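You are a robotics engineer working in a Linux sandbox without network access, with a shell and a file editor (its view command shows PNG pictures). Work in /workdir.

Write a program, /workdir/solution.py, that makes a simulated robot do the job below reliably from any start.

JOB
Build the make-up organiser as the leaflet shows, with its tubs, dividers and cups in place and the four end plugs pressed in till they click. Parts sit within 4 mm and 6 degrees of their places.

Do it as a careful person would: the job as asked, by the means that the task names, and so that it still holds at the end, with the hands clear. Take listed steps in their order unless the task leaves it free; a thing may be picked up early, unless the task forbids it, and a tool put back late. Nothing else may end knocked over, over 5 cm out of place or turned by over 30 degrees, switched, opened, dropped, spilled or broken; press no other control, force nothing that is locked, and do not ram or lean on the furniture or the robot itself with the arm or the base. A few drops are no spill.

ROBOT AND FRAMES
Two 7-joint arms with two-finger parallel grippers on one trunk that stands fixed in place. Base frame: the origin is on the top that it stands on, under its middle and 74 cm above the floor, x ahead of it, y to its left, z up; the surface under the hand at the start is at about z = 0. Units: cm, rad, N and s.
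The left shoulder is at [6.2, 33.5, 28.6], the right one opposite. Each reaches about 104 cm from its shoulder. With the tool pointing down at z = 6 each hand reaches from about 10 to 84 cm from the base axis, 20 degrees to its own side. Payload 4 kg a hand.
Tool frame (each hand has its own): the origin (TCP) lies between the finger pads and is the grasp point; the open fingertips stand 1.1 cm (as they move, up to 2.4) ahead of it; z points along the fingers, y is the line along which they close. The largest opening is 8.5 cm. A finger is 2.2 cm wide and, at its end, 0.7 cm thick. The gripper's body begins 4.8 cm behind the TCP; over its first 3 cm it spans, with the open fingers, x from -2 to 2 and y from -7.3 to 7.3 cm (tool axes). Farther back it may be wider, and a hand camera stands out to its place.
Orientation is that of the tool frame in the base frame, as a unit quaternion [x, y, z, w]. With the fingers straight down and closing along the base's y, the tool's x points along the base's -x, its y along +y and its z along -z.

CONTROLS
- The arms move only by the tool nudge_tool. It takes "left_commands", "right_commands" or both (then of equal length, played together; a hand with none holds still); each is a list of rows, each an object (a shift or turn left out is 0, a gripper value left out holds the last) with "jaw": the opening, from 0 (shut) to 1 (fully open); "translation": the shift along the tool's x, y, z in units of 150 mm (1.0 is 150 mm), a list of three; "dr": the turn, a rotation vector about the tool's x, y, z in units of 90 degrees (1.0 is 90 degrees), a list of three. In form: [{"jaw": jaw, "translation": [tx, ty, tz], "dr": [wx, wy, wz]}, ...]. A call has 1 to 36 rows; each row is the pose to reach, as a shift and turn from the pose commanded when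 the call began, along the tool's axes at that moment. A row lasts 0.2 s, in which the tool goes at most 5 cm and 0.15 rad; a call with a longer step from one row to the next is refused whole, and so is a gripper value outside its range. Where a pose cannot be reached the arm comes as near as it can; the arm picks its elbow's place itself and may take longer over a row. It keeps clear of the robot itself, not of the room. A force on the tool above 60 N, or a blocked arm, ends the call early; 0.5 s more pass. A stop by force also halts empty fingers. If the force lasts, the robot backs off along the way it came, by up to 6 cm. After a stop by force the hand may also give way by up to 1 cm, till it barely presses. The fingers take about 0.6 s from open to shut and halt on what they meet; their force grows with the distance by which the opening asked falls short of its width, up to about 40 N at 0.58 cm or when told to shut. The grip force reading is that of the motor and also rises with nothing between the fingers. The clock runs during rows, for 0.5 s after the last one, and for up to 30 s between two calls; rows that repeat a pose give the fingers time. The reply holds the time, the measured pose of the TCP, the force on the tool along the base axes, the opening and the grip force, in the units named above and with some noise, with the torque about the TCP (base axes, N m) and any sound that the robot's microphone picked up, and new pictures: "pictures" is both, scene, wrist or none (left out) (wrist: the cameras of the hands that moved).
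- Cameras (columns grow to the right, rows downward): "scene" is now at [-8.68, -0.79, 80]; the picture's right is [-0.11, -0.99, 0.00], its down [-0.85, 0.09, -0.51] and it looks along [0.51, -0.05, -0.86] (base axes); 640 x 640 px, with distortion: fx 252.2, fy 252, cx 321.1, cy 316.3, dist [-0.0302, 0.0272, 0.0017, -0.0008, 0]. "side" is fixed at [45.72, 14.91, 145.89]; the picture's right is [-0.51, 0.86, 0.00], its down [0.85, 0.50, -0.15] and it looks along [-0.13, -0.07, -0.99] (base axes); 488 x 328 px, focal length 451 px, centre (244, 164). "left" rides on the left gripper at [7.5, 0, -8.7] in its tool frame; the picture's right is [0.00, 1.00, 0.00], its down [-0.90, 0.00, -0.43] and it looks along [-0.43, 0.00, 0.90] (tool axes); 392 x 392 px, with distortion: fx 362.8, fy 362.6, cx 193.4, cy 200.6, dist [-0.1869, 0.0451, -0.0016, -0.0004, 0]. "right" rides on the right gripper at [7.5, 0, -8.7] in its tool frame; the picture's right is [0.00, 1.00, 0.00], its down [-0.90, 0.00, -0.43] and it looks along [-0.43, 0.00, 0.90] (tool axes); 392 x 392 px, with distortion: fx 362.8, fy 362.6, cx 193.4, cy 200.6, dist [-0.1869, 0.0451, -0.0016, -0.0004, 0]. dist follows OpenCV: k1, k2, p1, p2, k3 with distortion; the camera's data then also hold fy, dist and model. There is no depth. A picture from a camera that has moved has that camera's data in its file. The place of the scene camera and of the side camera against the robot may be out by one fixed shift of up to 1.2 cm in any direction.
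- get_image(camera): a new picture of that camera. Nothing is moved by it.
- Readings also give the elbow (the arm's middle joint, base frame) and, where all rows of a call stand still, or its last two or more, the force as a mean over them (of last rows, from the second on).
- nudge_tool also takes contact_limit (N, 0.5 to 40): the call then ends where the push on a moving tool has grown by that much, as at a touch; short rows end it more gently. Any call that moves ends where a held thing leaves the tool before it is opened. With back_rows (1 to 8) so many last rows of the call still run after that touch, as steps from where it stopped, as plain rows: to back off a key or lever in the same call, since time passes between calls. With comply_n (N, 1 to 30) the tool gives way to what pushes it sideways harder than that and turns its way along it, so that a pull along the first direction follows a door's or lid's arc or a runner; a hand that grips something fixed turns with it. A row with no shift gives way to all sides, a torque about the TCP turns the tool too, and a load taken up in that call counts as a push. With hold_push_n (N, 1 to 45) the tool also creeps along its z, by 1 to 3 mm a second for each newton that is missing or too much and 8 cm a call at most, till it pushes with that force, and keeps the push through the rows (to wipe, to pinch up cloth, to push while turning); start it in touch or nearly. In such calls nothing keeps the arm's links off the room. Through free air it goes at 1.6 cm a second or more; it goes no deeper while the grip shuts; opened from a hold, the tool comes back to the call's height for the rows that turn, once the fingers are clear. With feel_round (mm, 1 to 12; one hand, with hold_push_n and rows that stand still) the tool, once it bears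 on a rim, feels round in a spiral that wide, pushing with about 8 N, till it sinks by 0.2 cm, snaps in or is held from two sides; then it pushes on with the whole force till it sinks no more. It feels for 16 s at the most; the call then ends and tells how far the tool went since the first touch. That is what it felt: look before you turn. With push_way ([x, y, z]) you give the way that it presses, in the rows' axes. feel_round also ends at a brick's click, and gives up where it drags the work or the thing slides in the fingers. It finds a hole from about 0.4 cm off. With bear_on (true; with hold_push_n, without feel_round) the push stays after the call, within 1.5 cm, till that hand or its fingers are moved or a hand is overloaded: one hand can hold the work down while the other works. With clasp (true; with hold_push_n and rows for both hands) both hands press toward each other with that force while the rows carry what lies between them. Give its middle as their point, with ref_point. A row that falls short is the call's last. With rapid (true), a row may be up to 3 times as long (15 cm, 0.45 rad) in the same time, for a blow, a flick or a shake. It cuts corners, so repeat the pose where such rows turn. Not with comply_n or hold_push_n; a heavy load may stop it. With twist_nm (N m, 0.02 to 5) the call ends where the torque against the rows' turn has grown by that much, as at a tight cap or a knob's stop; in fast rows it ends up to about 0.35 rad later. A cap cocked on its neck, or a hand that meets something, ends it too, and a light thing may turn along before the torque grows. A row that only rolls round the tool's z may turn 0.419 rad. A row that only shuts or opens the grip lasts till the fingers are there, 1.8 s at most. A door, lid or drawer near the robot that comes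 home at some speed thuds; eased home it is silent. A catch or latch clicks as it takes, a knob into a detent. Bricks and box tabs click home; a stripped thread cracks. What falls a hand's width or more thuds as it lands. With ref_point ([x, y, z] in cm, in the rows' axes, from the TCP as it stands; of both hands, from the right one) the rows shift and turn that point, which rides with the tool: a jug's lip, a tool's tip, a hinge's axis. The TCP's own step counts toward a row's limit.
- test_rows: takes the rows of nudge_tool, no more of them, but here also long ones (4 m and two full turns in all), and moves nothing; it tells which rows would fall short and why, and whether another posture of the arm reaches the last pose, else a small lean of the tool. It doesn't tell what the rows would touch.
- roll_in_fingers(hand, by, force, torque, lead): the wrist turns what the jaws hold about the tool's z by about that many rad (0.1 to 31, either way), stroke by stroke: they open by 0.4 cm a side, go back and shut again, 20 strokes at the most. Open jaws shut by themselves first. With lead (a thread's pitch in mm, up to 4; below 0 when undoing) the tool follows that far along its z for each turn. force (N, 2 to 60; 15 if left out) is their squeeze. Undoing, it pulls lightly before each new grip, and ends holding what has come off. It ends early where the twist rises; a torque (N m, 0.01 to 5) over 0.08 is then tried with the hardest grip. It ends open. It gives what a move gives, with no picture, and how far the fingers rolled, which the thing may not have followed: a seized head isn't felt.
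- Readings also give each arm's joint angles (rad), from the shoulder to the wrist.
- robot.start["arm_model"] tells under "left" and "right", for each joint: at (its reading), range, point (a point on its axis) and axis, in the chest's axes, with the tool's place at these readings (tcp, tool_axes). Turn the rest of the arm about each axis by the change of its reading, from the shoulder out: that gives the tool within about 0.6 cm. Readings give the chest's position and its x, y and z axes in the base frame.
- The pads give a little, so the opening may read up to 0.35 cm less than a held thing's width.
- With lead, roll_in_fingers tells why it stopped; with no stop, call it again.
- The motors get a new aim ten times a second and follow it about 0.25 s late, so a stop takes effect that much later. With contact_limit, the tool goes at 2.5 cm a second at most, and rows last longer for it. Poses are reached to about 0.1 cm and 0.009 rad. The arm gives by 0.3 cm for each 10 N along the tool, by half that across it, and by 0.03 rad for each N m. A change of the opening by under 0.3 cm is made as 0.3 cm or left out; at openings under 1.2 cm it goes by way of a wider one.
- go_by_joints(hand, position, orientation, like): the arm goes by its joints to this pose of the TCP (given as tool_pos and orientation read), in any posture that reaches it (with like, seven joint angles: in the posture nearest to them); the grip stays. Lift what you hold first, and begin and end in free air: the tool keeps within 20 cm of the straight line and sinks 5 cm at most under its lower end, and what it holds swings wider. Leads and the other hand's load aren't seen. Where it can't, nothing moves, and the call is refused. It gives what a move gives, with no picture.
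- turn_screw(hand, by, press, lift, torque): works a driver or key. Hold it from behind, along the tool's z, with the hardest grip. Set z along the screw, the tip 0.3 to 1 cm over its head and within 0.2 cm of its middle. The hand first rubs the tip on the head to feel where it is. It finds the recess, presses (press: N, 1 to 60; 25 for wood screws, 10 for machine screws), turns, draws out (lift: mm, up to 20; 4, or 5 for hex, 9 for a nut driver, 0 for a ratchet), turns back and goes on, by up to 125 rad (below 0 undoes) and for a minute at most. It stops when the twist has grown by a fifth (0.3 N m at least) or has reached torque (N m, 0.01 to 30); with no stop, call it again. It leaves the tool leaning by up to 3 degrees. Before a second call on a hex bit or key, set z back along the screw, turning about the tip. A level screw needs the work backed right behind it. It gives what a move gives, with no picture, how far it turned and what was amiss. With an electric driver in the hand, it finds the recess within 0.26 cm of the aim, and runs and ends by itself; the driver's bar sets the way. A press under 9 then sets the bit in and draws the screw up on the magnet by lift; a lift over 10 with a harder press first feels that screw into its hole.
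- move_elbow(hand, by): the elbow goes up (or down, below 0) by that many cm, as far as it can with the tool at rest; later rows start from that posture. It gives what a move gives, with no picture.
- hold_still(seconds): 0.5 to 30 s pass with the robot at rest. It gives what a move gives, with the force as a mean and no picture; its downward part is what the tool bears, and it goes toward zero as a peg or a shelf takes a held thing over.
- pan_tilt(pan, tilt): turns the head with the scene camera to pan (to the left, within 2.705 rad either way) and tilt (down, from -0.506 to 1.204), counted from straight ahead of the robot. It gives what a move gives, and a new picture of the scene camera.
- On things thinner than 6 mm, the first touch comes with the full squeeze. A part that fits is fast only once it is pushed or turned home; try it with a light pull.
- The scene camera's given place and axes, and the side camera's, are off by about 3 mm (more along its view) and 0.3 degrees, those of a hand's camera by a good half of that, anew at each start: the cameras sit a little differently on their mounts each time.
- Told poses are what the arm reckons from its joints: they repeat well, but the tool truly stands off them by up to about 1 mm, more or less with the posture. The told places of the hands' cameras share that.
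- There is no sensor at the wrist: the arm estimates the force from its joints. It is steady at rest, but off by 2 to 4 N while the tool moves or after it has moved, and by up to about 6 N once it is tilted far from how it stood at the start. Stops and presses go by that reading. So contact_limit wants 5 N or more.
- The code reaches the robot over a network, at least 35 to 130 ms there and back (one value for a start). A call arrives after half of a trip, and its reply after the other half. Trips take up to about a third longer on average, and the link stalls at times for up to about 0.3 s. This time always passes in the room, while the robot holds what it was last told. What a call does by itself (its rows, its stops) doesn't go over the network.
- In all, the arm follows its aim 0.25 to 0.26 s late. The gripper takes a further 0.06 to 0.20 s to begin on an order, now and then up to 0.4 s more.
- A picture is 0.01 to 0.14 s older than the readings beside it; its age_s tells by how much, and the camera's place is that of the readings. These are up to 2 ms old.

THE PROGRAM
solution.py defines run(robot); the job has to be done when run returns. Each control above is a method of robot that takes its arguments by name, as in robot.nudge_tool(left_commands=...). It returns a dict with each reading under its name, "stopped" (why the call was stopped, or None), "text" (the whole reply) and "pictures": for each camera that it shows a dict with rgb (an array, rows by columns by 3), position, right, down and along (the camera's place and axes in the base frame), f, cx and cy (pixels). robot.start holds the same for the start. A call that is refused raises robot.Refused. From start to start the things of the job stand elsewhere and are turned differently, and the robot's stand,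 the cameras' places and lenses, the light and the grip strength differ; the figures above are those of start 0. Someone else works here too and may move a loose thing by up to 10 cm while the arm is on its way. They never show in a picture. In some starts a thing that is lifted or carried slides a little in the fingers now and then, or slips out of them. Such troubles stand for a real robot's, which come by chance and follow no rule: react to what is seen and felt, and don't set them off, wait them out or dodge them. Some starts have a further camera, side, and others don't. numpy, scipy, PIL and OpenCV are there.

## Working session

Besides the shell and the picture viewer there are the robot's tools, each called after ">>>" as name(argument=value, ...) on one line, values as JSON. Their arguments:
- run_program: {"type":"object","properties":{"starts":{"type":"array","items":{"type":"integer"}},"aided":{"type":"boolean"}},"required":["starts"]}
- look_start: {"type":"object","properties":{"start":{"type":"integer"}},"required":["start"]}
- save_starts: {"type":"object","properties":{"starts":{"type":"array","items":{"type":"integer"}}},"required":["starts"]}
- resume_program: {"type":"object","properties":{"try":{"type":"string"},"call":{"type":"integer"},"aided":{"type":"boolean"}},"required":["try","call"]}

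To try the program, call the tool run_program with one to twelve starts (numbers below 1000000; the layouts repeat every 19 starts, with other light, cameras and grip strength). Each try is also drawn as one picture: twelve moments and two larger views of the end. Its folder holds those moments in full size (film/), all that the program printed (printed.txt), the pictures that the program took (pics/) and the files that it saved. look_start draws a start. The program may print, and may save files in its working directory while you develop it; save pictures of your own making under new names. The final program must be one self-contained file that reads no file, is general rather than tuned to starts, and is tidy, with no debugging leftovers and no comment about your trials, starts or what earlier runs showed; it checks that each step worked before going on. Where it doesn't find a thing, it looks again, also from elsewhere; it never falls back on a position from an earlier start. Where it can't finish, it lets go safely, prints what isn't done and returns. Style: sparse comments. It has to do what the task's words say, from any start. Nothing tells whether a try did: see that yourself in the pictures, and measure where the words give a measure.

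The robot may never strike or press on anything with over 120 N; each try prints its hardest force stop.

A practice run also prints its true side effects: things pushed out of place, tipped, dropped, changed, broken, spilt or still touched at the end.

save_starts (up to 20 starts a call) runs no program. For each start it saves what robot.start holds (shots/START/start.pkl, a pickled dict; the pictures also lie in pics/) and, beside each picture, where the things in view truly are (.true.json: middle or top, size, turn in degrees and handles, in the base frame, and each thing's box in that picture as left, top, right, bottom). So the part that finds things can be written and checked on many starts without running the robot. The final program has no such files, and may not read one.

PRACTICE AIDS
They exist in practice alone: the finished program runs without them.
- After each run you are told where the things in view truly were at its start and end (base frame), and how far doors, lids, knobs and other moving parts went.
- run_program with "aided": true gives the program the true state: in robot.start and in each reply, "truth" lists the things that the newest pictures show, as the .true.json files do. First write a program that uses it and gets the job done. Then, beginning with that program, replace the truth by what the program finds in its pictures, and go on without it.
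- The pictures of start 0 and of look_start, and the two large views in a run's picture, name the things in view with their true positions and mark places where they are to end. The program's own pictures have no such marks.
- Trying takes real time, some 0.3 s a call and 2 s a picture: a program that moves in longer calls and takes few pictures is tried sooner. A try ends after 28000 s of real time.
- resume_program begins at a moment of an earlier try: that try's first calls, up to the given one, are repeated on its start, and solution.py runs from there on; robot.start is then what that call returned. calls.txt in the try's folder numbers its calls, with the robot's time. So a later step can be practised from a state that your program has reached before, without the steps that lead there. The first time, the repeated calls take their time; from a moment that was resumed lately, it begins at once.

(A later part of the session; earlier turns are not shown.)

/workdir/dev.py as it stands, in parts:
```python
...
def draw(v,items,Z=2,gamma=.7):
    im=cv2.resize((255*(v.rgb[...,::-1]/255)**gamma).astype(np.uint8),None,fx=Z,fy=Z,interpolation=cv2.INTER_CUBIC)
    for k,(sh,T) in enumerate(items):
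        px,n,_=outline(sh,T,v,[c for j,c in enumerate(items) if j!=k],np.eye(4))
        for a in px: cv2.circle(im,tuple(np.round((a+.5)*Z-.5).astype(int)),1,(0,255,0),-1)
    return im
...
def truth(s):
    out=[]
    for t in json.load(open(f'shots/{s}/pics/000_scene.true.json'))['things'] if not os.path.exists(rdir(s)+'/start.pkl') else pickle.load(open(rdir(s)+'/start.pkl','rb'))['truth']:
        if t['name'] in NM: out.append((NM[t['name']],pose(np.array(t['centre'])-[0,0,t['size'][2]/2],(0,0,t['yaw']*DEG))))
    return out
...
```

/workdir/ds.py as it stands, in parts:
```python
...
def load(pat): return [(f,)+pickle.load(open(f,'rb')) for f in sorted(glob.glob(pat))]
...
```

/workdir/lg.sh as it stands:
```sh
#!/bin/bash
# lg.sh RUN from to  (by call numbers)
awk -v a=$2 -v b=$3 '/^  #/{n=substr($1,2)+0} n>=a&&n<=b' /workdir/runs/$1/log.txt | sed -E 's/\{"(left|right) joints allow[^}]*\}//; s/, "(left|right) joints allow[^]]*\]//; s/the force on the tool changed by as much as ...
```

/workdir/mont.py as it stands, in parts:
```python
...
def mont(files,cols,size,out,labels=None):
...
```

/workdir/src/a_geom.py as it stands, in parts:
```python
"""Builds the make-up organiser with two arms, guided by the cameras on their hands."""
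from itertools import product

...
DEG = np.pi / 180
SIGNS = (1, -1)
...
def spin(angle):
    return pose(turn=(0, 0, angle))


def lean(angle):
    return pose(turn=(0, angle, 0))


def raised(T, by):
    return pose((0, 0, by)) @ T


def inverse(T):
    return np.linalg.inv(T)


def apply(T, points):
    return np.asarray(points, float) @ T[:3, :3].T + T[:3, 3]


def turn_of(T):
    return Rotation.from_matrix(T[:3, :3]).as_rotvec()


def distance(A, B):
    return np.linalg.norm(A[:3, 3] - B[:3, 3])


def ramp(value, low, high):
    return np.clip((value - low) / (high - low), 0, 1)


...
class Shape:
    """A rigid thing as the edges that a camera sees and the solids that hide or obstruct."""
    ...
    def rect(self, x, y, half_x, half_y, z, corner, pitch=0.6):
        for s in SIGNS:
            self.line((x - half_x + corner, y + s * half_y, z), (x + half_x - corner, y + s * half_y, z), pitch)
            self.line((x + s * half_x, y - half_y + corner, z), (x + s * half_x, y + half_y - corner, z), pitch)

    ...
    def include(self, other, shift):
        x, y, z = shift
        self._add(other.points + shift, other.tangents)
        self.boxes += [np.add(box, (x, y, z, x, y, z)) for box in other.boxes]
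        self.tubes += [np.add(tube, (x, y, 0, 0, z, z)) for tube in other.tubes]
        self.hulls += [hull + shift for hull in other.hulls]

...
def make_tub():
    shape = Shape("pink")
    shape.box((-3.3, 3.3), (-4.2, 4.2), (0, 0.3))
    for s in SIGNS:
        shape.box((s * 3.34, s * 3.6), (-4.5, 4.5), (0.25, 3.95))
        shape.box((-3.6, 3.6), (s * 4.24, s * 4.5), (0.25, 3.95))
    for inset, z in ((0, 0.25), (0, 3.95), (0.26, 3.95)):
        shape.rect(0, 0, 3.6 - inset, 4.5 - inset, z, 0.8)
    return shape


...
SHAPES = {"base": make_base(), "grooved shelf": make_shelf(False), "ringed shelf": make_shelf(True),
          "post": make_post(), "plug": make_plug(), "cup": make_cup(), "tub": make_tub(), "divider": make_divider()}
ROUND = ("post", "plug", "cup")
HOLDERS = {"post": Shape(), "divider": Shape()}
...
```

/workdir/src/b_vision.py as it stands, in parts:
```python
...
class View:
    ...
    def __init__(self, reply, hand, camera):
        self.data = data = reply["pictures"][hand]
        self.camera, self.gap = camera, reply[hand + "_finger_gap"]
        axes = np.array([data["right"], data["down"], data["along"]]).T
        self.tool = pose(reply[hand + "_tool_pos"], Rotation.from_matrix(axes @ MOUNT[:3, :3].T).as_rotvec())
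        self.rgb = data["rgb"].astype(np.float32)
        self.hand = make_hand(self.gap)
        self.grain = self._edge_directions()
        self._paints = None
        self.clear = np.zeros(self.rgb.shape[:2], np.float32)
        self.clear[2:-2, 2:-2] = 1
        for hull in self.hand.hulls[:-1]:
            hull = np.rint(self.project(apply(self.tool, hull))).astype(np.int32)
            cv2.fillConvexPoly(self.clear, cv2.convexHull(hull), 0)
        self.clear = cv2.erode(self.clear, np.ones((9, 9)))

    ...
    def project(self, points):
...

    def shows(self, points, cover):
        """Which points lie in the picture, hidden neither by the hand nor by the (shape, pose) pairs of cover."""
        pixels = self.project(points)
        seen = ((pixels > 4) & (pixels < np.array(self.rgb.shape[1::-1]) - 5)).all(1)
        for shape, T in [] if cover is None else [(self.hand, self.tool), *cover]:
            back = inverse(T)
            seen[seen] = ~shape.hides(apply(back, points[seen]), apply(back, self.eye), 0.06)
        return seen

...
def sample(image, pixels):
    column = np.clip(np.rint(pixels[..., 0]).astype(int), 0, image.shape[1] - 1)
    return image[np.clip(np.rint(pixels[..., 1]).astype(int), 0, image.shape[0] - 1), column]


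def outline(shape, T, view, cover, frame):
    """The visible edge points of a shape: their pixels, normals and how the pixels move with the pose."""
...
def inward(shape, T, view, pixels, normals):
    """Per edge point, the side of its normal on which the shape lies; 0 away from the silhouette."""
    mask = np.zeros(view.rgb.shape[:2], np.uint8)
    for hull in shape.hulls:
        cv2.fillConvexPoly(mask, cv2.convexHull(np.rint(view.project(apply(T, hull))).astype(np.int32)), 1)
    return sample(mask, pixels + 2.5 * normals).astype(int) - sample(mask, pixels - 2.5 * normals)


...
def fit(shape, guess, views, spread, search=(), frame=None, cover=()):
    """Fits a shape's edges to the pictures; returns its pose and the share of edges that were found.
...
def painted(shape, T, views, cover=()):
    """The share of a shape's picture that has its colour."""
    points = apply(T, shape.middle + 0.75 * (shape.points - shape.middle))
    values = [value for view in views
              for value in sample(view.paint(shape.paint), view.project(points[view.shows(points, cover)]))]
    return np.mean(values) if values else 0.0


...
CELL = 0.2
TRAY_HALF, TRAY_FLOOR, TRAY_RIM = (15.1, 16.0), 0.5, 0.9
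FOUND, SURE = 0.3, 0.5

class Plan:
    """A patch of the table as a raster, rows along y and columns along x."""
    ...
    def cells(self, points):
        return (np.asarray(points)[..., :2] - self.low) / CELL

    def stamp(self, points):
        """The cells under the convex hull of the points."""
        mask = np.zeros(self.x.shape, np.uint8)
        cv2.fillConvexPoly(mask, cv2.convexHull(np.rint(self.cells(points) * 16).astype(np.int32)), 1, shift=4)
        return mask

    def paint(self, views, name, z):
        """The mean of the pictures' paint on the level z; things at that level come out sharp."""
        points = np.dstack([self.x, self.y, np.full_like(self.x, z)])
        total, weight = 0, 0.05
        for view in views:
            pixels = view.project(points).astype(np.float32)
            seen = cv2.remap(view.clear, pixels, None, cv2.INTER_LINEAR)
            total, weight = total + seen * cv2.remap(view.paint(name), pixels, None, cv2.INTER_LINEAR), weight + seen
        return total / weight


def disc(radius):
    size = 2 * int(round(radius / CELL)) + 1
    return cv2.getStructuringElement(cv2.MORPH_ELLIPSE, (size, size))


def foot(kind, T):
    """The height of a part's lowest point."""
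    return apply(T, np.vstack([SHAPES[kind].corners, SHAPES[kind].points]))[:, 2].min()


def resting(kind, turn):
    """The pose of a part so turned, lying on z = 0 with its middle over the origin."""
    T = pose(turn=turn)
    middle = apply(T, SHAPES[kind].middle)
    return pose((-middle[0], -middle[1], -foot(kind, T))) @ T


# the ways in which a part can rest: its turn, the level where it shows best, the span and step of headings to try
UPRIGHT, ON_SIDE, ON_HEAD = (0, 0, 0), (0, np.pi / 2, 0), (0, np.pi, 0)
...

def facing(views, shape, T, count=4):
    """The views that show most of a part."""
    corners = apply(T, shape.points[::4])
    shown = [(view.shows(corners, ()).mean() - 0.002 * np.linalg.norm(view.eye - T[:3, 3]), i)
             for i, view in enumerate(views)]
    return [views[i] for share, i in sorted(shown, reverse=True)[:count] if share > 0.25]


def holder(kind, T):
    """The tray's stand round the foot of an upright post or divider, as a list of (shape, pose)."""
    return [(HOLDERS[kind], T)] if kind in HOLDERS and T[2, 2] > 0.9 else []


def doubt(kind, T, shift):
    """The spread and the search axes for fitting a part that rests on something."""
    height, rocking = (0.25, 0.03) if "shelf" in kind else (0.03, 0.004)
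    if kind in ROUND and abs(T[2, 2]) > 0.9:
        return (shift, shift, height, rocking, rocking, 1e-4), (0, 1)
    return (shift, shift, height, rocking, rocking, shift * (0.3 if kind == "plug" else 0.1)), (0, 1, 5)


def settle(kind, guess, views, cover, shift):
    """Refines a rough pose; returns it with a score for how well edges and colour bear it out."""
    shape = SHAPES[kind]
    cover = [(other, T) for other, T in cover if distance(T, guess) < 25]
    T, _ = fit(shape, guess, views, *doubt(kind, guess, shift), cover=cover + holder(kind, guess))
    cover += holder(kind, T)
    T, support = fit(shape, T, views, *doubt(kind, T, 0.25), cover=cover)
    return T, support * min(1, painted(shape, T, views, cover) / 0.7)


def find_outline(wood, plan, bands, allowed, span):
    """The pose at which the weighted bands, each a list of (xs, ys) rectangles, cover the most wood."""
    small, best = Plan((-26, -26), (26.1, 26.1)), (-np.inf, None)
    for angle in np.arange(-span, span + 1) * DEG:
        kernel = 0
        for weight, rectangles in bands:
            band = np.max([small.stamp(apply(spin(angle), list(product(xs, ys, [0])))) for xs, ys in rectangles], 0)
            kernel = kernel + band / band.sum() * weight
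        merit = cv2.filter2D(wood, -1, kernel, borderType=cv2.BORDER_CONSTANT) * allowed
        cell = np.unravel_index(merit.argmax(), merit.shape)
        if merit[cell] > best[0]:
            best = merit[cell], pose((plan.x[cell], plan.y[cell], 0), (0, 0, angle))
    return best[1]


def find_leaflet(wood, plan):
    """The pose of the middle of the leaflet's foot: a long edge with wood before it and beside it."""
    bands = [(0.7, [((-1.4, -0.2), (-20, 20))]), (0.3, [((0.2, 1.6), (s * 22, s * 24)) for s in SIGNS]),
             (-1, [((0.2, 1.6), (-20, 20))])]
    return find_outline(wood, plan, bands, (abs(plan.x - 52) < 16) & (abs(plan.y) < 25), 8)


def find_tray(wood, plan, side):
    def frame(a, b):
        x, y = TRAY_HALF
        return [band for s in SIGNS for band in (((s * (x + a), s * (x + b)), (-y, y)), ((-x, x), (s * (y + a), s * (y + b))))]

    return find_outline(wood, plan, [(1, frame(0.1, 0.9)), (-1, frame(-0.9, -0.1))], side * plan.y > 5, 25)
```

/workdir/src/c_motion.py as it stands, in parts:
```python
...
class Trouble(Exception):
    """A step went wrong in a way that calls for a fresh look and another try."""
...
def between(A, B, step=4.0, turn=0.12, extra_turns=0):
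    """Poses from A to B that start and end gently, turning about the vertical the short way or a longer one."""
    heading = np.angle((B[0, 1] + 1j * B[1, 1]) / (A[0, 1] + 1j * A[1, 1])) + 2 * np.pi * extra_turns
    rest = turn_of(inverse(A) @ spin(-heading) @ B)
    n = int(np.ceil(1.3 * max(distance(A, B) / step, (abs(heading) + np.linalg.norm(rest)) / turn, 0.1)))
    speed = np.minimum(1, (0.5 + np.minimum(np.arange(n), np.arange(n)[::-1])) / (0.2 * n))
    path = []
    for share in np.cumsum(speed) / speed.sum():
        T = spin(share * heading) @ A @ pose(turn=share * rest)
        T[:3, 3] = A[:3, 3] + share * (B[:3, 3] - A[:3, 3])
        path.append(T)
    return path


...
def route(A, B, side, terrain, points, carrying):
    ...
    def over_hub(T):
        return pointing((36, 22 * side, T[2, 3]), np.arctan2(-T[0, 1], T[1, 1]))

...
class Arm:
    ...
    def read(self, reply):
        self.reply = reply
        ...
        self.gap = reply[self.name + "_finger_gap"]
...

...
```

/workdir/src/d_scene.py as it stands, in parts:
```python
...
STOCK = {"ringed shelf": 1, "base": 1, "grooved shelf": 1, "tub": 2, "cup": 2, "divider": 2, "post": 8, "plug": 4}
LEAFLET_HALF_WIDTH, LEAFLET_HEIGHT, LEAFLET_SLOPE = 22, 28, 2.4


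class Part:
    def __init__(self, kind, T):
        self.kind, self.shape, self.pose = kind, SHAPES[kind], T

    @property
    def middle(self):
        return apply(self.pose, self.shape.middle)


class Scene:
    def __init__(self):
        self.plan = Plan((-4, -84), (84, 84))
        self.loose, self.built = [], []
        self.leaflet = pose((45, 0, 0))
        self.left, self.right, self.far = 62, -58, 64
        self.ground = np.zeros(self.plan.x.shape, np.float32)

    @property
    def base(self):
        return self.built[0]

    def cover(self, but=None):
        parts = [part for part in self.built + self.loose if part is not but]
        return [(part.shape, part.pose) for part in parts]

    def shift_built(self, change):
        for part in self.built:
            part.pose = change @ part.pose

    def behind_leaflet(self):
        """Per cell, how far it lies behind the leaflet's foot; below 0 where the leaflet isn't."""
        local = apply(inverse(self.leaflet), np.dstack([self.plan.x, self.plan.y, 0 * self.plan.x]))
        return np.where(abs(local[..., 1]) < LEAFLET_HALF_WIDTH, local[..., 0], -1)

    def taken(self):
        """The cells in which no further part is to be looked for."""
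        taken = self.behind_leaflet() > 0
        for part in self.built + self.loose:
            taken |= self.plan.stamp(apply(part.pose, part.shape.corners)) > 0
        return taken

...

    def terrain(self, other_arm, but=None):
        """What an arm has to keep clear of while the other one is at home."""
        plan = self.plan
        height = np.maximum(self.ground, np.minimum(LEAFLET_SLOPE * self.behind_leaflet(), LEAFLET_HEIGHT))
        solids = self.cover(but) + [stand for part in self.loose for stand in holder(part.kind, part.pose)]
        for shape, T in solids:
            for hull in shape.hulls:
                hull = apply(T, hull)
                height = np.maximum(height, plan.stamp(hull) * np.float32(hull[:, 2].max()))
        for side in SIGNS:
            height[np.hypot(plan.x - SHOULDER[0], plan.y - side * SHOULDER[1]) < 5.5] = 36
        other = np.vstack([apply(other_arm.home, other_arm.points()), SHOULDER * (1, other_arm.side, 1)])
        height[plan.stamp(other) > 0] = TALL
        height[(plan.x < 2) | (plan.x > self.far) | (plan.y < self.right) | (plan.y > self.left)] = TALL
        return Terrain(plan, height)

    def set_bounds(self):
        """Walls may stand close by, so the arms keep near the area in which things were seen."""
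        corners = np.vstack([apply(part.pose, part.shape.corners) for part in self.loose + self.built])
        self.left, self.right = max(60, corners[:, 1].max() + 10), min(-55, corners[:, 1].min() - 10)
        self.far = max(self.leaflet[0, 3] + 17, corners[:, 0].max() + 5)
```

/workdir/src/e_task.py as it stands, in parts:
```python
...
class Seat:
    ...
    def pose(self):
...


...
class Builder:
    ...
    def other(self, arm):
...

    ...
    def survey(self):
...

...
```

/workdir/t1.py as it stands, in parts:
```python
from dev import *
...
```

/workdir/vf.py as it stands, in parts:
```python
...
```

```bash
cd /workdir; ./lg.sh 013_start1 207 268 190 | grep -v "^ locate" | grep -v "check_stack\|^ *File\|\^\^" | head -120
```

```text
 #207 674/63s l n8 at [34.11 18.38 25.91] F [-1. . -.] gap .00 
 #208 676/68s l n13 {lim6} at [34.1 18.38 24.41] F [-1. -1. 2.] gap .00 {"row 10: touch"}
 #209 678/73s l n5 {'hold_push_n': 10} at [34.14 18.37 24.32] F [-2. -1. 10.] gap .00 
 press 10 [.01 .03 -.42] []
 #210 680/79s l n5 {'hold_push_n': 20} at [34.21 18.33 24.21] F [-2. -1. 20.] gap .00 
 press 20 [.01 .11 -.31] []
 #211 681/86s l n5 {'hold_push_n': 30} at [34.25 18.32 23.73] F [-5. . 31.] gap .00 {'heard': 'snap'}
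 press 30 [.02 .15 .17] ['heard: snap']
 #212 683/93s l n5 {'hold_push_n': 45} at [34.3 18.3 23.71] F [-7. 1. 43.] gap .00 
 press 45 [.03 .2 .19] []
 #213 684/99s l n4 at [34.06 18.4 24.91] F [-. -1. -2.] gap .00 
 #214 686/102s l n6 at [31.94 14.51 26.98] F [-1. 1. -.] gap 8.51 
 fit5 inspect v[214] d [.01 .01 .03] r [. -. -.] s .69 at [34.14 18.41 19.04]
 seated [.01 -.01 .03] .6871654560489249
== plug after call 214
 job left plug [21.32 30.97 .49] tilt 35 seat (-9.8, -5.3, 2.2)
 #215 692/109s l n23 at [24.81 30.98 12.87] F [-1. -1. -.] gap 8.51 
 #216 695/112s l n9 at [22.35 30.55 6.6 ] F [-1. -1. 1.] gap 3.80 
 #217 697/115s l n7 {lim8} at [22.34 30.54 4.31] F [-2. -1. .] gap 3.80 
 #218 699/117s l n3 at [22.34 30.54 4.32] F [-2. -1. 1.] gap 2.48 
 #219 700/119s l n4 at [22.34 30.54 6.5 ] F [-1. -. -.] gap 2.48 
 #220 708/133s l n33 at [45.6 -1.19 24.91] F [-1. . -1.] gap 2.48 
 fit6 check_grip v[220] d [-.05 -. .03] r [-.2 -.1 .2] s .49 at [46.47 -.1 21.12]
 #221 711/146s l n17 {lim10} at [45.69 -1.03 23.23] F [-. -1. -.] gap 2.48 {"row 16: touch"}
 touch [.02 -.11 .46]
 #222 713/152s l n5 {'hold_push_n': 10} at [45.76 -1.05 23.17] F [-1. -2. 10.] gap 2.48 
 pushed [-.04 -.19 .39]
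 #223 715/157s l n3 at [45.74 -1.05 23.16] F [-1. -1. -1.] gap 3.84 
 #224 716/159s l n3 at [45.69 -1.05 24.69] F [-1. -2. -1.] gap 3.84 
 #225 718/161s l n6 at [46.33 -.13 28.3 ] F [-2. -2. -1.] gap 8.51 
 fit9 inspect v[225] d [-.05 -.1 .5 ] r [1. -1.5 -. ] s .72 at [46.48 -.03 19.49]
 seated [-.07 .02 .5 ] .7209001366547438
 #226 722/166s l n10 at [46.5 .06 25.85] F [-1. -1. 1.] gap .00 
 #227 725/173s l n13 {lim6} at [46.58 .09 24.26] F [. -2. 1.] gap .00 {"row 12: touch"}
 #228 727/180s l n5 {'hold_push_n': 10} at [46.65 -.03 24.24] F [. -. 11.] gap .00 
 press 10 [-.05 -.16 -.36] []
 #229 728/187s l n5 {'hold_push_n': 20} at [46.73 -.04 24.09] F [-1. 1. 19.] gap .00 
 press 20 [-.1 -.22 -.21] []
 #230 730/194s l n5 {'hold_push_n': 30} at [46.78 -.09 23.69] F [-1. 1. 30.] gap .00 {'heard': 'snap'}
 press 30 [-.1 -.29 .19] ['heard: snap']
 #231 732/201s l n5 {'hold_push_n': 45} at [46.87 -.28 23.67] F [-2. 1. 44.] gap .00 
 press 45 [-.03 -.49 .21] []
 #232 733/208s l n4 at [46.55 .03 23.79] F [-1. -1. 2.] gap .00 
 #233 735/215s l n6 at [49.59 3.13 26.84] F [-1. -1. -1.] gap 8.51 
 fit11 inspect v[233] d [.04 -. .01] r [-. -.2 -. ] s .83 at [46.43 -.06 18.99]
 seated [-. -.04 .01] .8347171012919554
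== plug after call 233
 job right plug [36.58 -6.59 .45] tilt 25 seat (9.8, -5.3, 2.2)
 #234 742/225s l n28 at [27.95 41.92 37.04] F [. -2. -.] gap 8.51 
 #235 746/230s r n18 at [40.21 -10.23 18.08] F [1. . .] gap 8.51 
 #236 750/234s r n15 at [37.46 -7.56 6.63] F [1. -. -.] gap 3.75 
 #237 752/237s r n7 {lim8} at [37.43 -7.51 4.36] F [2. . -.] gap 3.75 
 #238 754/239s r n3 at [37.45 -7.51 4.38] F [2. 1. -.] gap 2.48 
 #239 755/241s r n4 at [37.49 -7.53 6.55] F [1. 1. 1.] gap 2.48 
 #240 762/256s r n30 at [45.48 18.57 24.92] F [1. . .] gap 2.48 
 fit12 check_grip v[240] d [-.07 -.01 .03] r [.1 -.4 -.1] s .56 at [44.87 19.45 21.05]
 #241 766/270s r n17 {lim10} at [45.56 18.41 23.31] F [-. 1. 1.] gap 2.48 {"row 16: touch"}
 touch [-.08 -.21 .43]
 #242 767/277s r n5 {'hold_push_n': 10} at [45.63 18.47 23.23] F [-1. 1. 9.] gap 2.48 
 pushed [-.01 -.29 .35]
 #243 770/284s r n3 at [45.64 18.45 23.27] F [. . .] gap 3.80 
 #244 771/285s r n3 at [45.59 18.37 24.67] F [1. . -1.] gap 3.80 
 #245 773/288s r n6 at [44.1 20.45 28.29] F [1. -. -.] gap 8.51 
 fit15 inspect v[245] d [.05 -.04 .48] r [1.6 1.1 . ] s .85 at [44.85 19.34 19.5 ]
 seated [-. -.03 .48] .8533487841064469
 #246 776/292s r n8 at [44.72 19.6 26.03] F [. -. -1.] gap .00 
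 #247 779/298s r n13 {lim6} at [44.84 19.69 24.5 ] F [1. -1. 1.] gap .00 {"row 12: touch"}
 #248 780/305s r n5 {'hold_push_n': 10} at [44.84 19.68 24.44] F [. -1. 9.] gap .00 
 press 10 [-.18 -.1 -.35] []
 #249 782/311s r n5 {'hold_push_n': 20} at [44.84 19.82 24. ] F [-. -1. 18.] gap .00 {'heard': 'snap'}
 press 20 [-.19 -.14 .11] ['heard: snap']
 #250 784/317s r n5 {'hold_push_n': 30} at [44.92 19.85 23.98] F [-1. -1. 30.] gap .00 
 press 30 [-.2 -.22 .13] []
 #251 785/324s r n5 {'hold_push_n': 45} at [45.13 19.98 23.96] F [-1. -2. 45.] gap .00 
 press 45 [-.26 -.46 .17] []
 #252 787/331s r n4 at [44.86 19.83 24.02] F [-1. . 11.] gap .00 
 #253 789/338s r n6 at [44.1 21.62 26.99] F [-. . 1.] gap 8.51 
 fit17 inspect v[253] d [-.01 .04 .04] r [. -.2 . ] s .81 at [44.82 19.46 19.05]
 seated [.04 .01 .04] .8084367463153684
== cup after call 253
 job right cup [43.59 -9.34 .51] tilt 15 seat (4.2, 0, 1.8)
 #254 794/345s r n18 at [43.59 -9.25 14.49] F [-. -1. .] gap 8.51 
 #255 796/349s r n7 at [43.86 -9.59 10.03] F [. -1. .] gap 6.33 
 #256 799/352s r n11 {lim8} at [43.85 -9.62 6.23] F [-. -. .] gap 6.33 
 #257 801/354s r n3 at [43.85 -9.62 6.25] F [-. -. .] gap 4.99 
 #258 802/356s r n4 at [43.85 -9.64 8.53] F [1. -. -1.] gap 4.99 
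 #259 809/367s r n30 at [40.71 7.91 26.18] F [. -. -.] gap 4.99 
 #260 812/374s r n15 at [39.73 13.32 26.05] F [-1. -. -.] gap 4.99 
 fit18 check_grip v[260] d [-.06 -.15 -.02] r [-1.2 .1 .3] s .81 at [40.2 13.18 20.39]
 #261 816/384s r n15 {lim10} at [39.84 13.48 24.29] F [-1. -2. 8.] gap 4.99 
 touch [-.07 -.11 .01]
 #262 818/390s r n5 {'hold_push_n': 10} at [39.85 13.52 24.28] F [-1. -2. 10.] gap 4.99 
 pushed [-.02 -.13 . ]
 #263 820/395s r n3 at [39.86 13.52 24.26] F [-1. -1. -.] gap 6.37 
 #264 821/396s r n4 at [39.75 13.49 27.24] F [-1. -1. -1.] gap 6.37 
 #265 823/399s r n6 at [41.24 13.05 31.13] F [-1. -. -1.] gap 8.51 
 fit21 inspect v[265] d [.08 .03 .08] r [-.3 . . ] s .81 at [40.15 13.26 18.69]
 seated [.01 -.08 .08] .8125740429160446
== cup after call 265
 job left cup [45.06 29.51 .54] tilt 0 seat (-4.2, 0, 1.8)
 #266 831/407s r n35 at [28.08 -41.99 37.05] F [. . -.] gap 8.51 
 #267 835/412s l n14 at [43.72 28.2 19.76] F [. -. 1.] gap 8.51 
 #268 837/415s l n10 at [44.88 29.36 9.73] F [-1. -2. .] gap 6.33 
Traceback (most recent call last):
<run_path>.Trouble: the cup isn't where it was
```

```bash
cd /workdir && ls runs/013_start1 | grep -v "^x[0-9]\|^state"; ls runs/013_start1/film | head -20; cat runs/013_start1/printed.txt | tail -5 | cut -c1-200; python3 - <<'E'
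from vf import *
vs,cams=survey(7); sc=pickle.load(open('v/scene7.pkl','rb'))
ims=[]
P=np.array([34,-3,1.])
for v in facing(vs,SHAPES['plug'],pose(P),6):
    u=v.project(P).round().astype(int); im=cv2.copyMakeBorder(v.rgb[...,::-1].astype(np.uint8),40,40,40,40,0)[u[1]:u[1]+80,u[0]:u[0]+80]
    ims.append(cv2.resize(im,None,fx=4,fy=4,interpolation=cv2.INTER_CUBIC))
mont(ims,len(ims),300,'v/o.png',['']*len(ims)); print(sc.base.pose[:3,3],turn_of(sc.base.pose)/DEG)
E
```

```text
calls.txt
film
film.png
fits.pkl
log.txt
pics
printed.txt
solution.py
00_632s.png
01_667s.png
02_667s.png
03_708s.png
04_708s.png
05_746s.png
06_746s.png
07_785s.png
08_785s.png
09_831s.png
10_831s.png
11_837s.png
  File "solution.py", line 1093, in locate
    raise Trouble(f"the {part.kind} isn't where it was")
<run_path>.Trouble: the cup isn't where it was

calls 268 real 415 s
[33.32  9.38 -0.03] [-0.03 -0.05 82.2 ]
```

View /workdir/v/o.png

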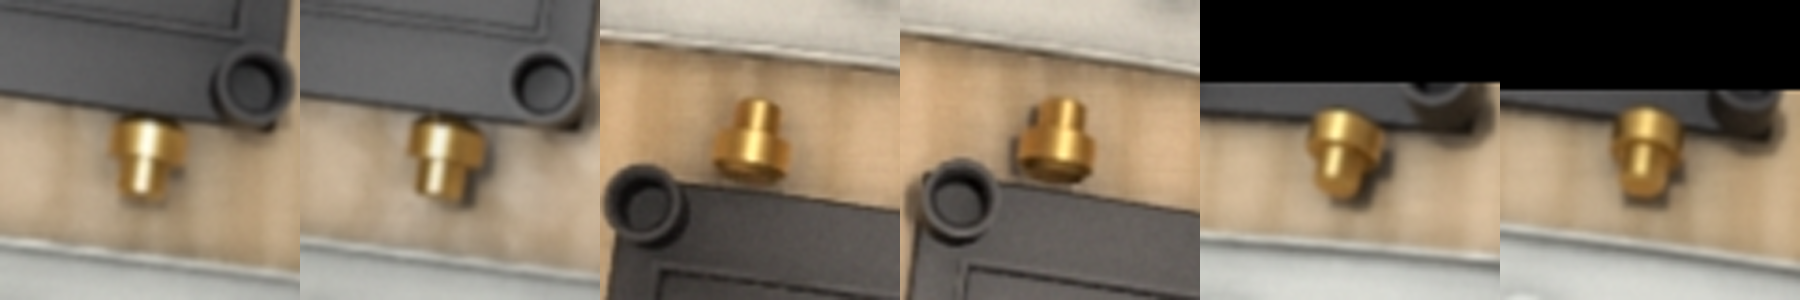

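```bash
cd /workdir && cp -r src src_v1 && python3 - <<'E'
import re
def sub(path, old, new):
    s=open(path).read(); assert s.count(old)==1,(path,old,s.count(old)); open(path,'w').write(s.replace(old,new))
def between(path, a, b, new):
    s=open(path).read(); i=s.index(a); j=s.index(b,i) if b else len(s); open(path,'w').write(s[:i]+new+s[j:])
A='src/a_geom.py'; B='src/b_vision.py'
sub(A,'''        shape.rect(0, 0, 3.6 - inset, 4.5 - inset, z, 0.8)
''','''        shape.rect(0, 0, 3.6 - inset, 4.5 - inset, z, 0.8, 0.4)
''')
sub(A,'''def ramp(''','''def heading_of(T):
    return np.arctan2(-T[0, 1], T[1, 1])


def ramp(''')
sub(B,'''            hull = np.rint(self.project(apply(self.tool, hull))).astype(np.int32)
            cv2.fillConvexPoly(self.clear, cv2.convexHull(hull), 0)
''','''            self.fill(self.clear, apply(self.tool, hull), 0)
''')
sub(B,'''    def shows(self, points, cover):''','''    def fill(self, image, hull, value):
        cv2.fillConvexPoly(image, cv2.convexHull(np.rint(self.project(hull)).astype(np.int32)), value)

    def shows(self, points, cover):''')
sub(B,'''        cv2.fillConvexPoly(mask, cv2.convexHull(np.rint(view.project(apply(T, hull))).astype(np.int32)), 1)
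''','''        view.fill(mask, apply(T, hull), 1)
''')
between(B,'    def paint(self, views, name, z):','def disc(','''    def paint(self, views, name, z, cover=()):
        """The mean of the pictures' paint on the level z, where cover doesn't hide it; that level comes out sharp."""
        points = np.dstack([self.x, self.y, np.full_like(self.x, z)])
        hulls = [apply(T, hull) for shape, T in cover for hull in shape.hulls]
        total, weight = 0, 0.05
        for view in views:
            clear = view.clear.copy()
            for hull in hulls:
                if hull[:, 2].max() > z:
                    view.fill(clear, hull, 0)
            pixels = view.project(points).astype(np.float32)
            seen = cv2.remap(clear, pixels, None, cv2.INTER_LINEAR)
            total, weight = total + seen * cv2.remap(view.paint(name), pixels, None, cv2.INTER_LINEAR), weight + seen
        return (total / weight).astype(np.float32)


''')
between(B,'# the ways in which a part can rest','def facing(','''UPRIGHT, ON_STEM, ON_SIDE, ON_HEAD = ((0, angle * DEG, 0) for angle in (0, 68, 90, 180))
# how a part can rest: its turn, the level where it shows best, the step of headings, how many look alike from afar
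RESTS = {"base": [(UPRIGHT, 0.8, 5, 1)],
         "grooved shelf": [(UPRIGHT, 2.6, 5, 1)],
         "ringed shelf": [(UPRIGHT, 2.6, 5, 1)],
         "tub": [(UPRIGHT, 3.0, 6, 1)],
         "cup": [(UPRIGHT, 4.5, 180, 1), (ON_SIDE, 2.5, 12, 4), (ON_HEAD, 4.5, 180, 1)],
         "divider": [(UPRIGHT, 4.2, 3, 1), (ON_SIDE, 0.3, 5, 1)],
         "post": [(UPRIGHT, 8.5, 180, 1), (ON_SIDE, 0.8, 6, 1)],
         "plug": [(UPRIGHT, 2.3, 180, 1), (ON_STEM, 1.3, 180, 12), (ON_SIDE, 1.3, 180, 12), (ON_HEAD, 1.2, 180, 1)]}


def sightings(kind, rest, views, plan, floor, allowed, cover, count):
    """Rough poses on the floor at which a blot of the part's colour has the part's outline."""
    turn, level, step, alike = rest
    shape, T = SHAPES[kind], resting(kind, turn)
    paint = plan.paint(views, shape.paint, floor + level, cover) * allowed
    reach = np.linalg.norm(apply(T, shape.corners)[:, :2], axis=1).max() + 1.6
    half = np.ceil(reach / CELL) * CELL
    small = Plan((-half, -half), (half + CELL / 2, half + CELL / 2))
    best, heading = np.full(paint.shape, -1, np.float32), np.zeros(paint.shape)
    for angle in np.arange(0, 180, step) * DEG:
        inside = small.stamp(apply(spin(angle) @ T, shape.corners))
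        around = cv2.dilate(inside, disc(1.2)) - cv2.dilate(inside, disc(0.4))
        merit = cv2.filter2D(paint, -1, inside / inside.sum() - around / around.sum(), borderType=cv2.BORDER_CONSTANT)
        heading[merit > best] = angle
        best = np.maximum(best, merit)
    for _ in range(count):
        cell = np.unravel_index(best.argmax(), best.shape)
        if best[cell] < 0.2:
            return
        x, y = plan.x[cell], plan.y[cell]
        yield [pose((x, y, floor), (0, 0, heading[cell] + 2 * np.pi * i / alike)) @ T for i in range(alike)]
        best[np.hypot(plan.x - x, plan.y - y) < 0.6 * reach] = 0


''')
between(B,'def holder(','def find_outline(','''def holder(kind, T):
    """The tray's stand round the foot of an upright post or divider, as a list of (shape, pose)."""
    return [(HOLDERS[kind], T)] if kind in HOLDERS and T[2, 2] > 0.9 and T[2, 3] < TRAY_RIM else []


def doubt(kind, T, shift):
    """The spread and the search axes for fitting a part that rests on something."""
    height, rocking = (0.25, 0.03) if "shelf" in kind else (0.03, 0.004)
    if kind in ROUND and abs(T[2, 2]) > 0.9:
        return (shift, shift, height, rocking, rocking, 1e-4), (0, 1)
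    return (shift, shift, height, rocking, rocking, shift * (0.3 if kind in ("plug", "cup") else 0.1)), (0, 1, 5)


def settle(kind, guess, views, cover, shift, askew=False):
    """Refines a rough pose, with askew also in height and lean; returns it with a score from edges and colour."""
    shape = SHAPES[kind]
    cover = [(other, T) for other, T in cover if distance(T, guess) < 25]
    T, _ = fit(shape, guess, views, *doubt(kind, guess, shift), cover=cover + holder(kind, guess))
    cover += holder(kind, T)
    for axes in ((2, 3, 4), (0, 1, 5), (2, 3, 4)) * askew:
        T, _ = fit(shape, T, views, (0.5, 0.5, 0.9, 0.16, 0.16, 0.08), axes, cover=cover)
    T, support = fit(shape, T, views, *doubt(kind, T, 0.25), cover=cover)
    if kind in ROUND:
        T = pose(T[:3, 3], (0, 0, np.arctan2(T[1, 2], T[0, 2]))) @ lean(np.arccos(np.clip(T[2, 2], -1, 1)))
    return T, support * min(1, painted(shape, T, views, cover) / 0.7)


''')
C='src/c_motion.py'
sub(C,'np.arctan2(-T[0, 1], T[1, 1]))','heading_of(T))')
sub(C,'''heading = np.angle((B[0, 1] + 1j * B[1, 1]) / (A[0, 1] + 1j * A[1, 1])) + 2 * np.pi * extra_turns''','''heading = (heading_of(B) - heading_of(A) + np.pi) % (2 * np.pi) - np.pi + 2 * np.pi * extra_turns''')
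D='src/d_scene.py'
between(D,'class Part:','    def terrain(','''class Part:
    def __init__(self, kind, T, score=1.0):
        self.kind, self.shape, self.pose, self.score = kind, SHAPES[kind], T, score

    @property
    def middle(self):
        return apply(self.pose, self.shape.middle)

    @property
    def corners(self):
        return apply(self.pose, self.shape.corners)

    def encloses(self, point):
        return (abs(apply(inverse(self.pose), point) - self.shape.middle) < np.ptp(self.shape.corners, axis=0) / 2 + 0.5).all()


class Scene:
    def __init__(self):
        self.plan = Plan((-4, -84), (84, 84))
        self.loose, self.built = [], []
        self.leaflet = pose((45, 0, 0))
        self.left, self.right, self.far = 62, -58, 64
        self.ground, self.trays, self.bare = (np.zeros(self.plan.x.shape, np.float32) for _ in range(3))

    @property
    def parts(self):
        return self.built + self.loose

    @property
    def top(self):
        """The base or the last shelf that was put on."""
        return [part for part in self.built if part.kind in FLOORS][-1]

    def cover(self, but=None):
        return [(part.shape, part.pose) for part in self.parts if part is not but]

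    def missing(self, kind):
        return STOCK[kind] - sum(part.kind == kind for part in self.parts)

    def behind_leaflet(self):
        """Per cell, how far it lies behind the leaflet's foot; below 0 where the leaflet isn't."""
        local = apply(inverse(self.leaflet), np.dstack([self.plan.x, self.plan.y, 0 * self.plan.x]))
        return np.where(abs(local[..., 1]) < LEAFLET_HALF_WIDTH, local[..., 0], -1)

    def learn_room(self, views):
        wood = self.plan.paint(views, "wood", TRAY_FLOOR)
        self.leaflet = find_leaflet(wood, self.plan)
        for side in SIGNS:
            corners = [(a * TRAY_HALF[0], b * TRAY_HALF[1], 0) for a, b in product(SIGNS, SIGNS)]
            self.trays += self.plan.stamp(apply(find_tray(wood, self.plan, side), corners))
        self.ground = np.where(cv2.erode(self.trays, disc(0.6)), TRAY_FLOOR, TRAY_RIM * self.trays)
        self.bare = (cv2.blur(wood, (5, 5)) > 0.6) & (self.trays == 0) & (self.behind_leaflet() < 0)

    def grounded(self, kind, T):
        """The pose lowered or raised on to the tray or the table under it."""
        on_tray = sample(self.trays, self.plan.cells(apply(T, SHAPES[kind].middle)))
        return raised(T, TRAY_FLOOR * (0.5 if "shelf" in kind else on_tray) - foot(kind, T))

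    def examine(self, kind, guess, views, shift=0.9, askew=False, but=None):
        return Part(kind, *settle(kind, guess, facing(views, SHAPES[kind], guess), self.cover(but), shift, askew))

    def candidates(self, kind, rest, views, platform, count):
        """Fits of a part that rests in that way on the platform, or else on the table or a tray."""
        if platform:
            plan = Plan(platform.middle[:2] - 16, platform.middle[:2] + 16)
            floor, allowed = platform.pose[2, 3] + FLOORS[platform.kind], cv2.dilate(plan.stamp(platform.corners), disc(2))
        else:
            plan, floor, allowed = self.plan, TRAY_FLOOR / 2, self.behind_leaflet() < 0
        for guesses in sightings(kind, rest, views, plan, floor, allowed, self.cover(), count):
            fits = [self.examine(kind, T if platform else self.grounded(kind, T), views) for T in guesses]
            yield max(fits, key=lambda part: part.score)

    def is_new(self, part):
        return self.missing(part.kind) and not any(other.encloses(part.middle) for other in self.parts
                                                   if other.shape.paint == part.shape.paint)

    def discover(self, views, platform=None):
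        """Adds the missing parts that the views clearly show; returns the doubtful sightings."""
        doubtful = []
        for tipped, paint in product((False, True), ("black", "pink", "gold")):
            kinds = [kind for kind in STOCK if SHAPES[kind].paint == paint and self.missing(kind)]
            count = sum(map(self.missing, kinds)) + 2
            found = [part for kind in kinds for rest in RESTS[kind][:None if tipped else 1]
                     for part in self.candidates(kind, rest, views, platform, count)]
            for part in sorted(found, key=lambda part: -part.score):
                if tipped and FOUND / 2 < part.score < CLEAR and self.is_new(part):
                    leaning = self.examine(part.kind, part.pose, views, 0.4, askew=True)
                    part = leaning if leaning.score > part.score + 0.08 else part
                if part.score > (SURE if tipped else CLEAR) and self.is_new(part):
                    (self.built if part.kind == "base" else self.loose).append(part)
                elif tipped and part.score > FOUND:
                    doubtful.append(part)
        return [part for part in doubtful if self.is_new(part)]

    def recheck(self, views):
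        """Forgets the loose parts that are no longer seen where they were."""
        for part in list(self.loose):
            seen = self.examine(part.kind, part.pose, views, 0.4, but=part)
            part.pose = seen.pose
            if seen.score < 0.45:
                self.loose.remove(part)

    def measure_stack(self, views, support, shift, guess=None, cover=()):
        """Fits the part that is built on, with its posts, and takes the fit over if it is good; returns its score."""
        guess = support.pose if guess is None else guess
        shape, cover = Shape(), list(cover)
        for part in self.built:
            place = inverse(support.pose) @ part.pose
            if part is support or (part.kind == "post" and place[2, 3] > 0):
                shape.include(part.shape, place[:3, 3])
            else:
                cover.append((part.shape, guess @ place))
        guess = raised(guess, -self.built[0].pose[2, 3])
        T, score = fit(shape, guess, views, (shift, shift, 0.02, 0.001, 0.001, shift / 15), (0, 1, 5), cover=cover)
        if score > SURE:
            change = pose(T[:3, 3], (0, 0, heading_of(T))) @ inverse(support.pose)
            for part in self.built:
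                part.pose = change @ part.pose
        return score

    def find_stack(self, views):
        top = self.top
        found = sightings(top.kind, RESTS[top.kind][0], views, self.plan, top.pose[2, 3], self.behind_leaflet() < 0, (), 3)
        for guess, in chain([[top.pose]], found):
            guess = guess @ spin(np.pi * (guess[:3, 0] @ top.pose[:3, 0] < 0))
            if self.measure_stack(facing(views, top.shape, guess), top, 0.9, guess) > SURE:
                return
        raise Trouble("the organiser is not to be seen")

    def take(self, part):
        """Notes that a loose part is lifted: its stand stays behind, or else a bare patch."""
        self.loose.remove(part)
        stands = holder(part.kind, part.pose)
        for shape, T in stands:
            self.ground = np.maximum(self.ground, self.plan.stamp(apply(T, shape.corners)) * STAND_HEIGHT)
        if part.kind not in (*HOLDERS, "plug") and foot(part.kind, part.pose) < TRAY_RIM:
            self.bare |= self.plan.stamp(part.corners) > 0

    def free_spots(self, radius, count=4):
        """Places on the table or a tray with nothing within the radius, the roomiest first."""
        plan = self.plan
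        level = cv2.morphologyEx(self.ground, cv2.MORPH_GRADIENT, disc(CELL)) == 0
        busy = np.max([plan.stamp(part.corners) for part in self.parts], 0)
        room = CELL * cv2.distanceTransform((self.bare & level & (busy == 0)).astype(np.uint8), cv2.DIST_L2, 5)
        merit = np.minimum(CELL * cv2.distanceTransform(1 - busy, cv2.DIST_L2, 5), 12) + np.minimum(room, radius + 3)
        merit = (room > radius) * (merit + 30 - 0.2 * np.hypot(plan.x - 34, 0.6 * plan.y)) * (plan.x > 15) * (abs(plan.y) < 55)
        for _ in range(count):
            cell = np.unravel_index(merit.argmax(), merit.shape)
            if merit[cell] > 0:
                yield pose((plan.x[cell], plan.y[cell], self.ground[cell]))
            merit[np.hypot(plan.x - plan.x[cell], plan.y - plan.y[cell]) < 10] = 0

''')
sub(D,'''LEAFLET_HALF_WIDTH,''' if False else '''LEAFLET_HALF_WIDTH, LEAFLET_HEIGHT, LEAFLET_SLOPE = 22, 28, 2.4
''','''FLOORS = {"base": 0.8, "grooved shelf": 1.8, "ringed shelf": 1.8}
LEAFLET_HALF_WIDTH, LEAFLET_HEIGHT, LEAFLET_SLOPE = 22, 28, 2.4
STAND_HEIGHT = 2.1
''')
sub(D,'''np.vstack([apply(part.pose, part.shape.corners) for part in self.loose + self.built])''','''np.vstack([part.corners for part in self.parts])''')
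sub(B,'FOUND, SURE = 0.3, 0.5','FOUND, SURE, CLEAR = 0.3, 0.5, 0.62')
sub(A,'from itertools import product','from itertools import chain, product')
E
export OMP_NUM_THREADS=1 OPENBLAS_NUM_THREADS=1; (python3 t1.py 0 1 2 3 4 5 6 7 8 9 > v/a.txt 2>&1 &  python3 t1.py 10 11 12 13 14 15 16 17 18 > v/b.txt 2>&1; wait); cat v/a.txt v/b.txt | sed -E 's/leaf.*\|//'
```

```text
0 14s  rin 75 bas 64 gro 63 tub 82 73 cup 74 73 div 68@.5 57 pos 73 72 71 70 70 69 67 66 plu 80@.5 77@.5 76@.5 68@.0 ?
1 25s  rin 79 bas 58[-.4 -. -. ] gro 59[-.2 -.2 -.1] tub 81 77[ .1 -.3 -. ] cup 72[-.4 -.3 . ] 70 div 64@.5 62[-.4 -.1 -. ] pos 73 72 71 69 69 69 68 66 plu 72@.5 68@-.0 61@.5 58@-.0 ?
2 13s  rin 79 bas 69 gro 67 tub 81 70[-.1 .3 -. ] cup 74 74 div 65@.5 59 pos 76 73 71 71 70 68 68 67 plu 82@.5 81@.5 76@-.0 75@.5 ?
3 11s  rin 78 bas 67 gro 65 tub 80 76 cup 76 73 div 73 68@.4 pos 76 74 73 73 72 71 71 70 plu 81@.5 78@.0 78@.5 76@.5 ?
4 11s  rin 77 bas 68 gro 64 tub 83 82 cup 75 74 div 71 66@.5 pos 75 74 73 72 72 72 68 67 plu 80@.5 78@.5 77@.5 74@.5 ?
5 11s  rin 78 bas 66 gro 67 tub 80[ .3 -. -. ] 78[-.1 -.2 . ] cup 77[ .2 -.1 .1] 74 div 70[ .2 -.1 -. ] 65@.5 pos 75 75 73 73[ .2 -.1 -.1] 71 70 69 67 plu 84@.6 83@.5 81@.5 79@.5 ?
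6 14s  rin 80 bas 69 gro 64 tub 81 80 cup 74 71 div 59@.5 58 pos 75 72 70 70 69 68 68 67 plu 79@.5 75@.5 75@.0 75@.5 ?
7 21s  rin 79 bas 67 gro 61 tub 81 79 cup 76 72 div 60@.5 58 pos 74 72 72 71 70 68 68 64 plu 81@.5 79@.5 78@.5 MISSING1 ?plu37[34. -3. 1.] plu34[34. -3. 1.] plu33[34. -3. 1.] plu32[34. -3. 1.]
8 13s  rin 77 bas 65 gro 63[ .1 .2 -.1] tub 78[.2 .5 . ] 76 cup 71 69 div 58@.4 56 pos 70 67 67 67 64[ .1 .2 -.1] 63[ .1 .3 -.1] 62[ .1 .3 -.1] MISSING1 plu 79@.5 73@.5 72@-.0 70@.4 ?
9 17s  rin 78 bas 61 gro 61[ .2 .2 -.2] tub 82[ .3 -.1 -. ] 78 cup 73 70 div 67@.6 58 pos 73 71 71 70 69 68 68 67 plu 76@.4 72@-.1 66@-.0 62@.5 ?
10 11s  rin 76 bas 67 gro 63 tub 83 81 cup 73 71 div 65@.5 62 pos 71 70 70 68 68 67 65 63 plu 79@.5 79@.5 79@.5 75@.5 ?
11 13s  rin 77 bas 69 gro 66 tub 79 75[-.1 .3 -. ] cup 77 75 div 70@.5 60 pos 74 73 71 71 71 70 70 69 plu 82@.5 80@.5 79@.5 78@.5 ?
12 14s  rin 79 bas 67 gro 66 tub 81 78 cup 72 72 div 63 61@.5 pos 72 72 71 70 70 69 69 67 plu 82@.5 79@.5 78@.5 74@.5 ?
13 14s  rin 77 bas 62 gro 64 tub 79 77 cup 75 71 div 59@.4 58 pos 72 71 71 70 70 69 69 68 plu 74@-.1 72@-.0 72@.5 71@-.0 ?
14 14s  rin 74 bas 63 gro 64 tub 80 78 cup 75 71 div 63 57@.5 pos 73 72 72 71 71 71 71 69 plu 84@.5 75@.5 73@.5 72@-.0 ?
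15 11s  rin 79 bas 65 gro 62 tub 82 80 cup 77 73 div 67 64@.4 pos 81 75 73 72 71 71 69 68 plu 78@.5 78@.5 78@.0 77@.5 ?
16 12s  rin 78 bas 66 gro 60 tub 83 79 cup 76 75 div 69 68@.5 pos 76 73 73 72 72 71 70 69 plu 82@.5 82@.5 82@.5 80@.5 ?
17 11s  rin 77 bas 70 gro 64 tub 81 73 cup 75 74 div 68 65@.5 pos 73 73 73 73 71 71 69 68 plu 83@.5 83@.5 82@.5 78@.5 ?
18 11s  rin 78 bas 65 gro 62 tub 82[.3 .1 . ] 81[-.1 -.4 -. ] cup 78 70 div 66 62@.4 pos 75 75 73 71 71 70 69 69 plu 81@.5 79@.5 76@.4 72@-.1 ?
```

```bash
cd /workdir && python3 - <<'E'
from vf import *
ims=[]
def crop(v,P,items,r=30,Z=5):
    im=draw(v,items,Z); u=(v.project(P)*Z).round().astype(int); R=r*Z
    return cv2.copyMakeBorder(im,R,R,R,R,0)[u[1]:u[1]+2*R,u[0]:u[0]+2*R]
vs,cams=survey(7); sc=pickle.load(open('v/scene7.pkl','rb'))
for rest in RESTS['plug']:
    for p in sc.candidates('plug',rest,vs,None,1):
        V=facing(vs,p.shape,p.pose); print(rest[0],p.middle,p.pose[:3,2],p.score,painted(p.shape,p.pose,V,sc.cover()))
for rest in RESTS['plug'][1:3]:
  for a in (-98,82):
    p=sc.examine('plug',pose((33.8,-2.7,0),(0,0,a*DEG))@resting('plug',rest[0]),vs); V=facing(vs,p.shape,p.pose); print(a,p.middle,p.pose[:3,2],p.score,painted(p.shape,p.pose,V,sc.cover()))
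    if a==82: ims+=[crop(v,p.middle,[(p.shape,p.pose)]) for v in V]
vs,cams=survey(8); sc=pickle.load(open('v/scene8.pkl','rb'))
print([p.middle for p in sc.loose if p.kind=='post' and p.middle[1]>0],[U[:3,3] for k,U in truth(8) if k=='post' and U[1,3]>0])
p=sc.examine('post',pose((24,32,.5)),vs); V=facing(vs,p.shape,p.pose); print(p.middle,p.score,painted(p.shape,p.pose,V,sc.cover()))
ims+=[crop(v,p.middle,[(p.shape,p.pose)],75,2) for v in V]
print([(p.middle,p.score) for p in sc.candidates('post',RESTS['post'][0],vs,None,3)])
mont(ims,4,300,'v/o.png',['']*len(ims))
E
```

```text
(0, 0.0, 0) [33.81 -3.12  1.24] [-0. -0.  1.] 0.32764613243777263 0.85010445
(0, 1.1868238913561442, 0) [34.11 -3.07  1.21] [-0.92 -0.09  0.37] 0.33916242925208456 0.7569274
(0, 1.5707963267948966, 0) [34.04 -3.17  1.25] [-1.    0.03  0.  ] 0.3786170980216002 0.79966134
(0, 3.141592653589793, 0) [33.91 -3.01  1.24] [-0.  0. -1.] 0.34227054012523833 0.85308063
-98 [34.23 -3.5   1.19] [-0.09 -0.92  0.37] 0.05704636283350328 0.59210294
82 [33.82 -3.09  1.2 ] [0.14 0.92 0.37] 0.17805341681910244 0.843464
-98 [34.14 -3.43  1.22] [-0.13 -0.99 -0.  ] 0.12484531984320014 0.6488318
82 [33.81 -3.26  1.26] [ 0.18  0.98 -0.  ] 0.2741876961828591 0.8906149
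[array([23.92, 27.53,  4.74]), array([18.28, 32.35,  4.75]), array([18.34, 27.54,  4.74])] [array([18.2 , 27.3 ,  0.55]), array([18.2 , 32.1 ,  0.55]), array([23.8 , 27.3 ,  0.55]), array([23.8 , 32.1 ,  0.55])]
[23.9  32.34  4.74] 0.46220134544051944 0.52715397
[(array([24.23, 16.5 ,  4.75]), np.float64(0.20312896517361081)), (array([ 19.18, -24.17,   4.72]), np.float64(0.08895975336259489)), (array([ 19.48, -29.15,   4.74]), np.float64(0.10766097776203554))]
```

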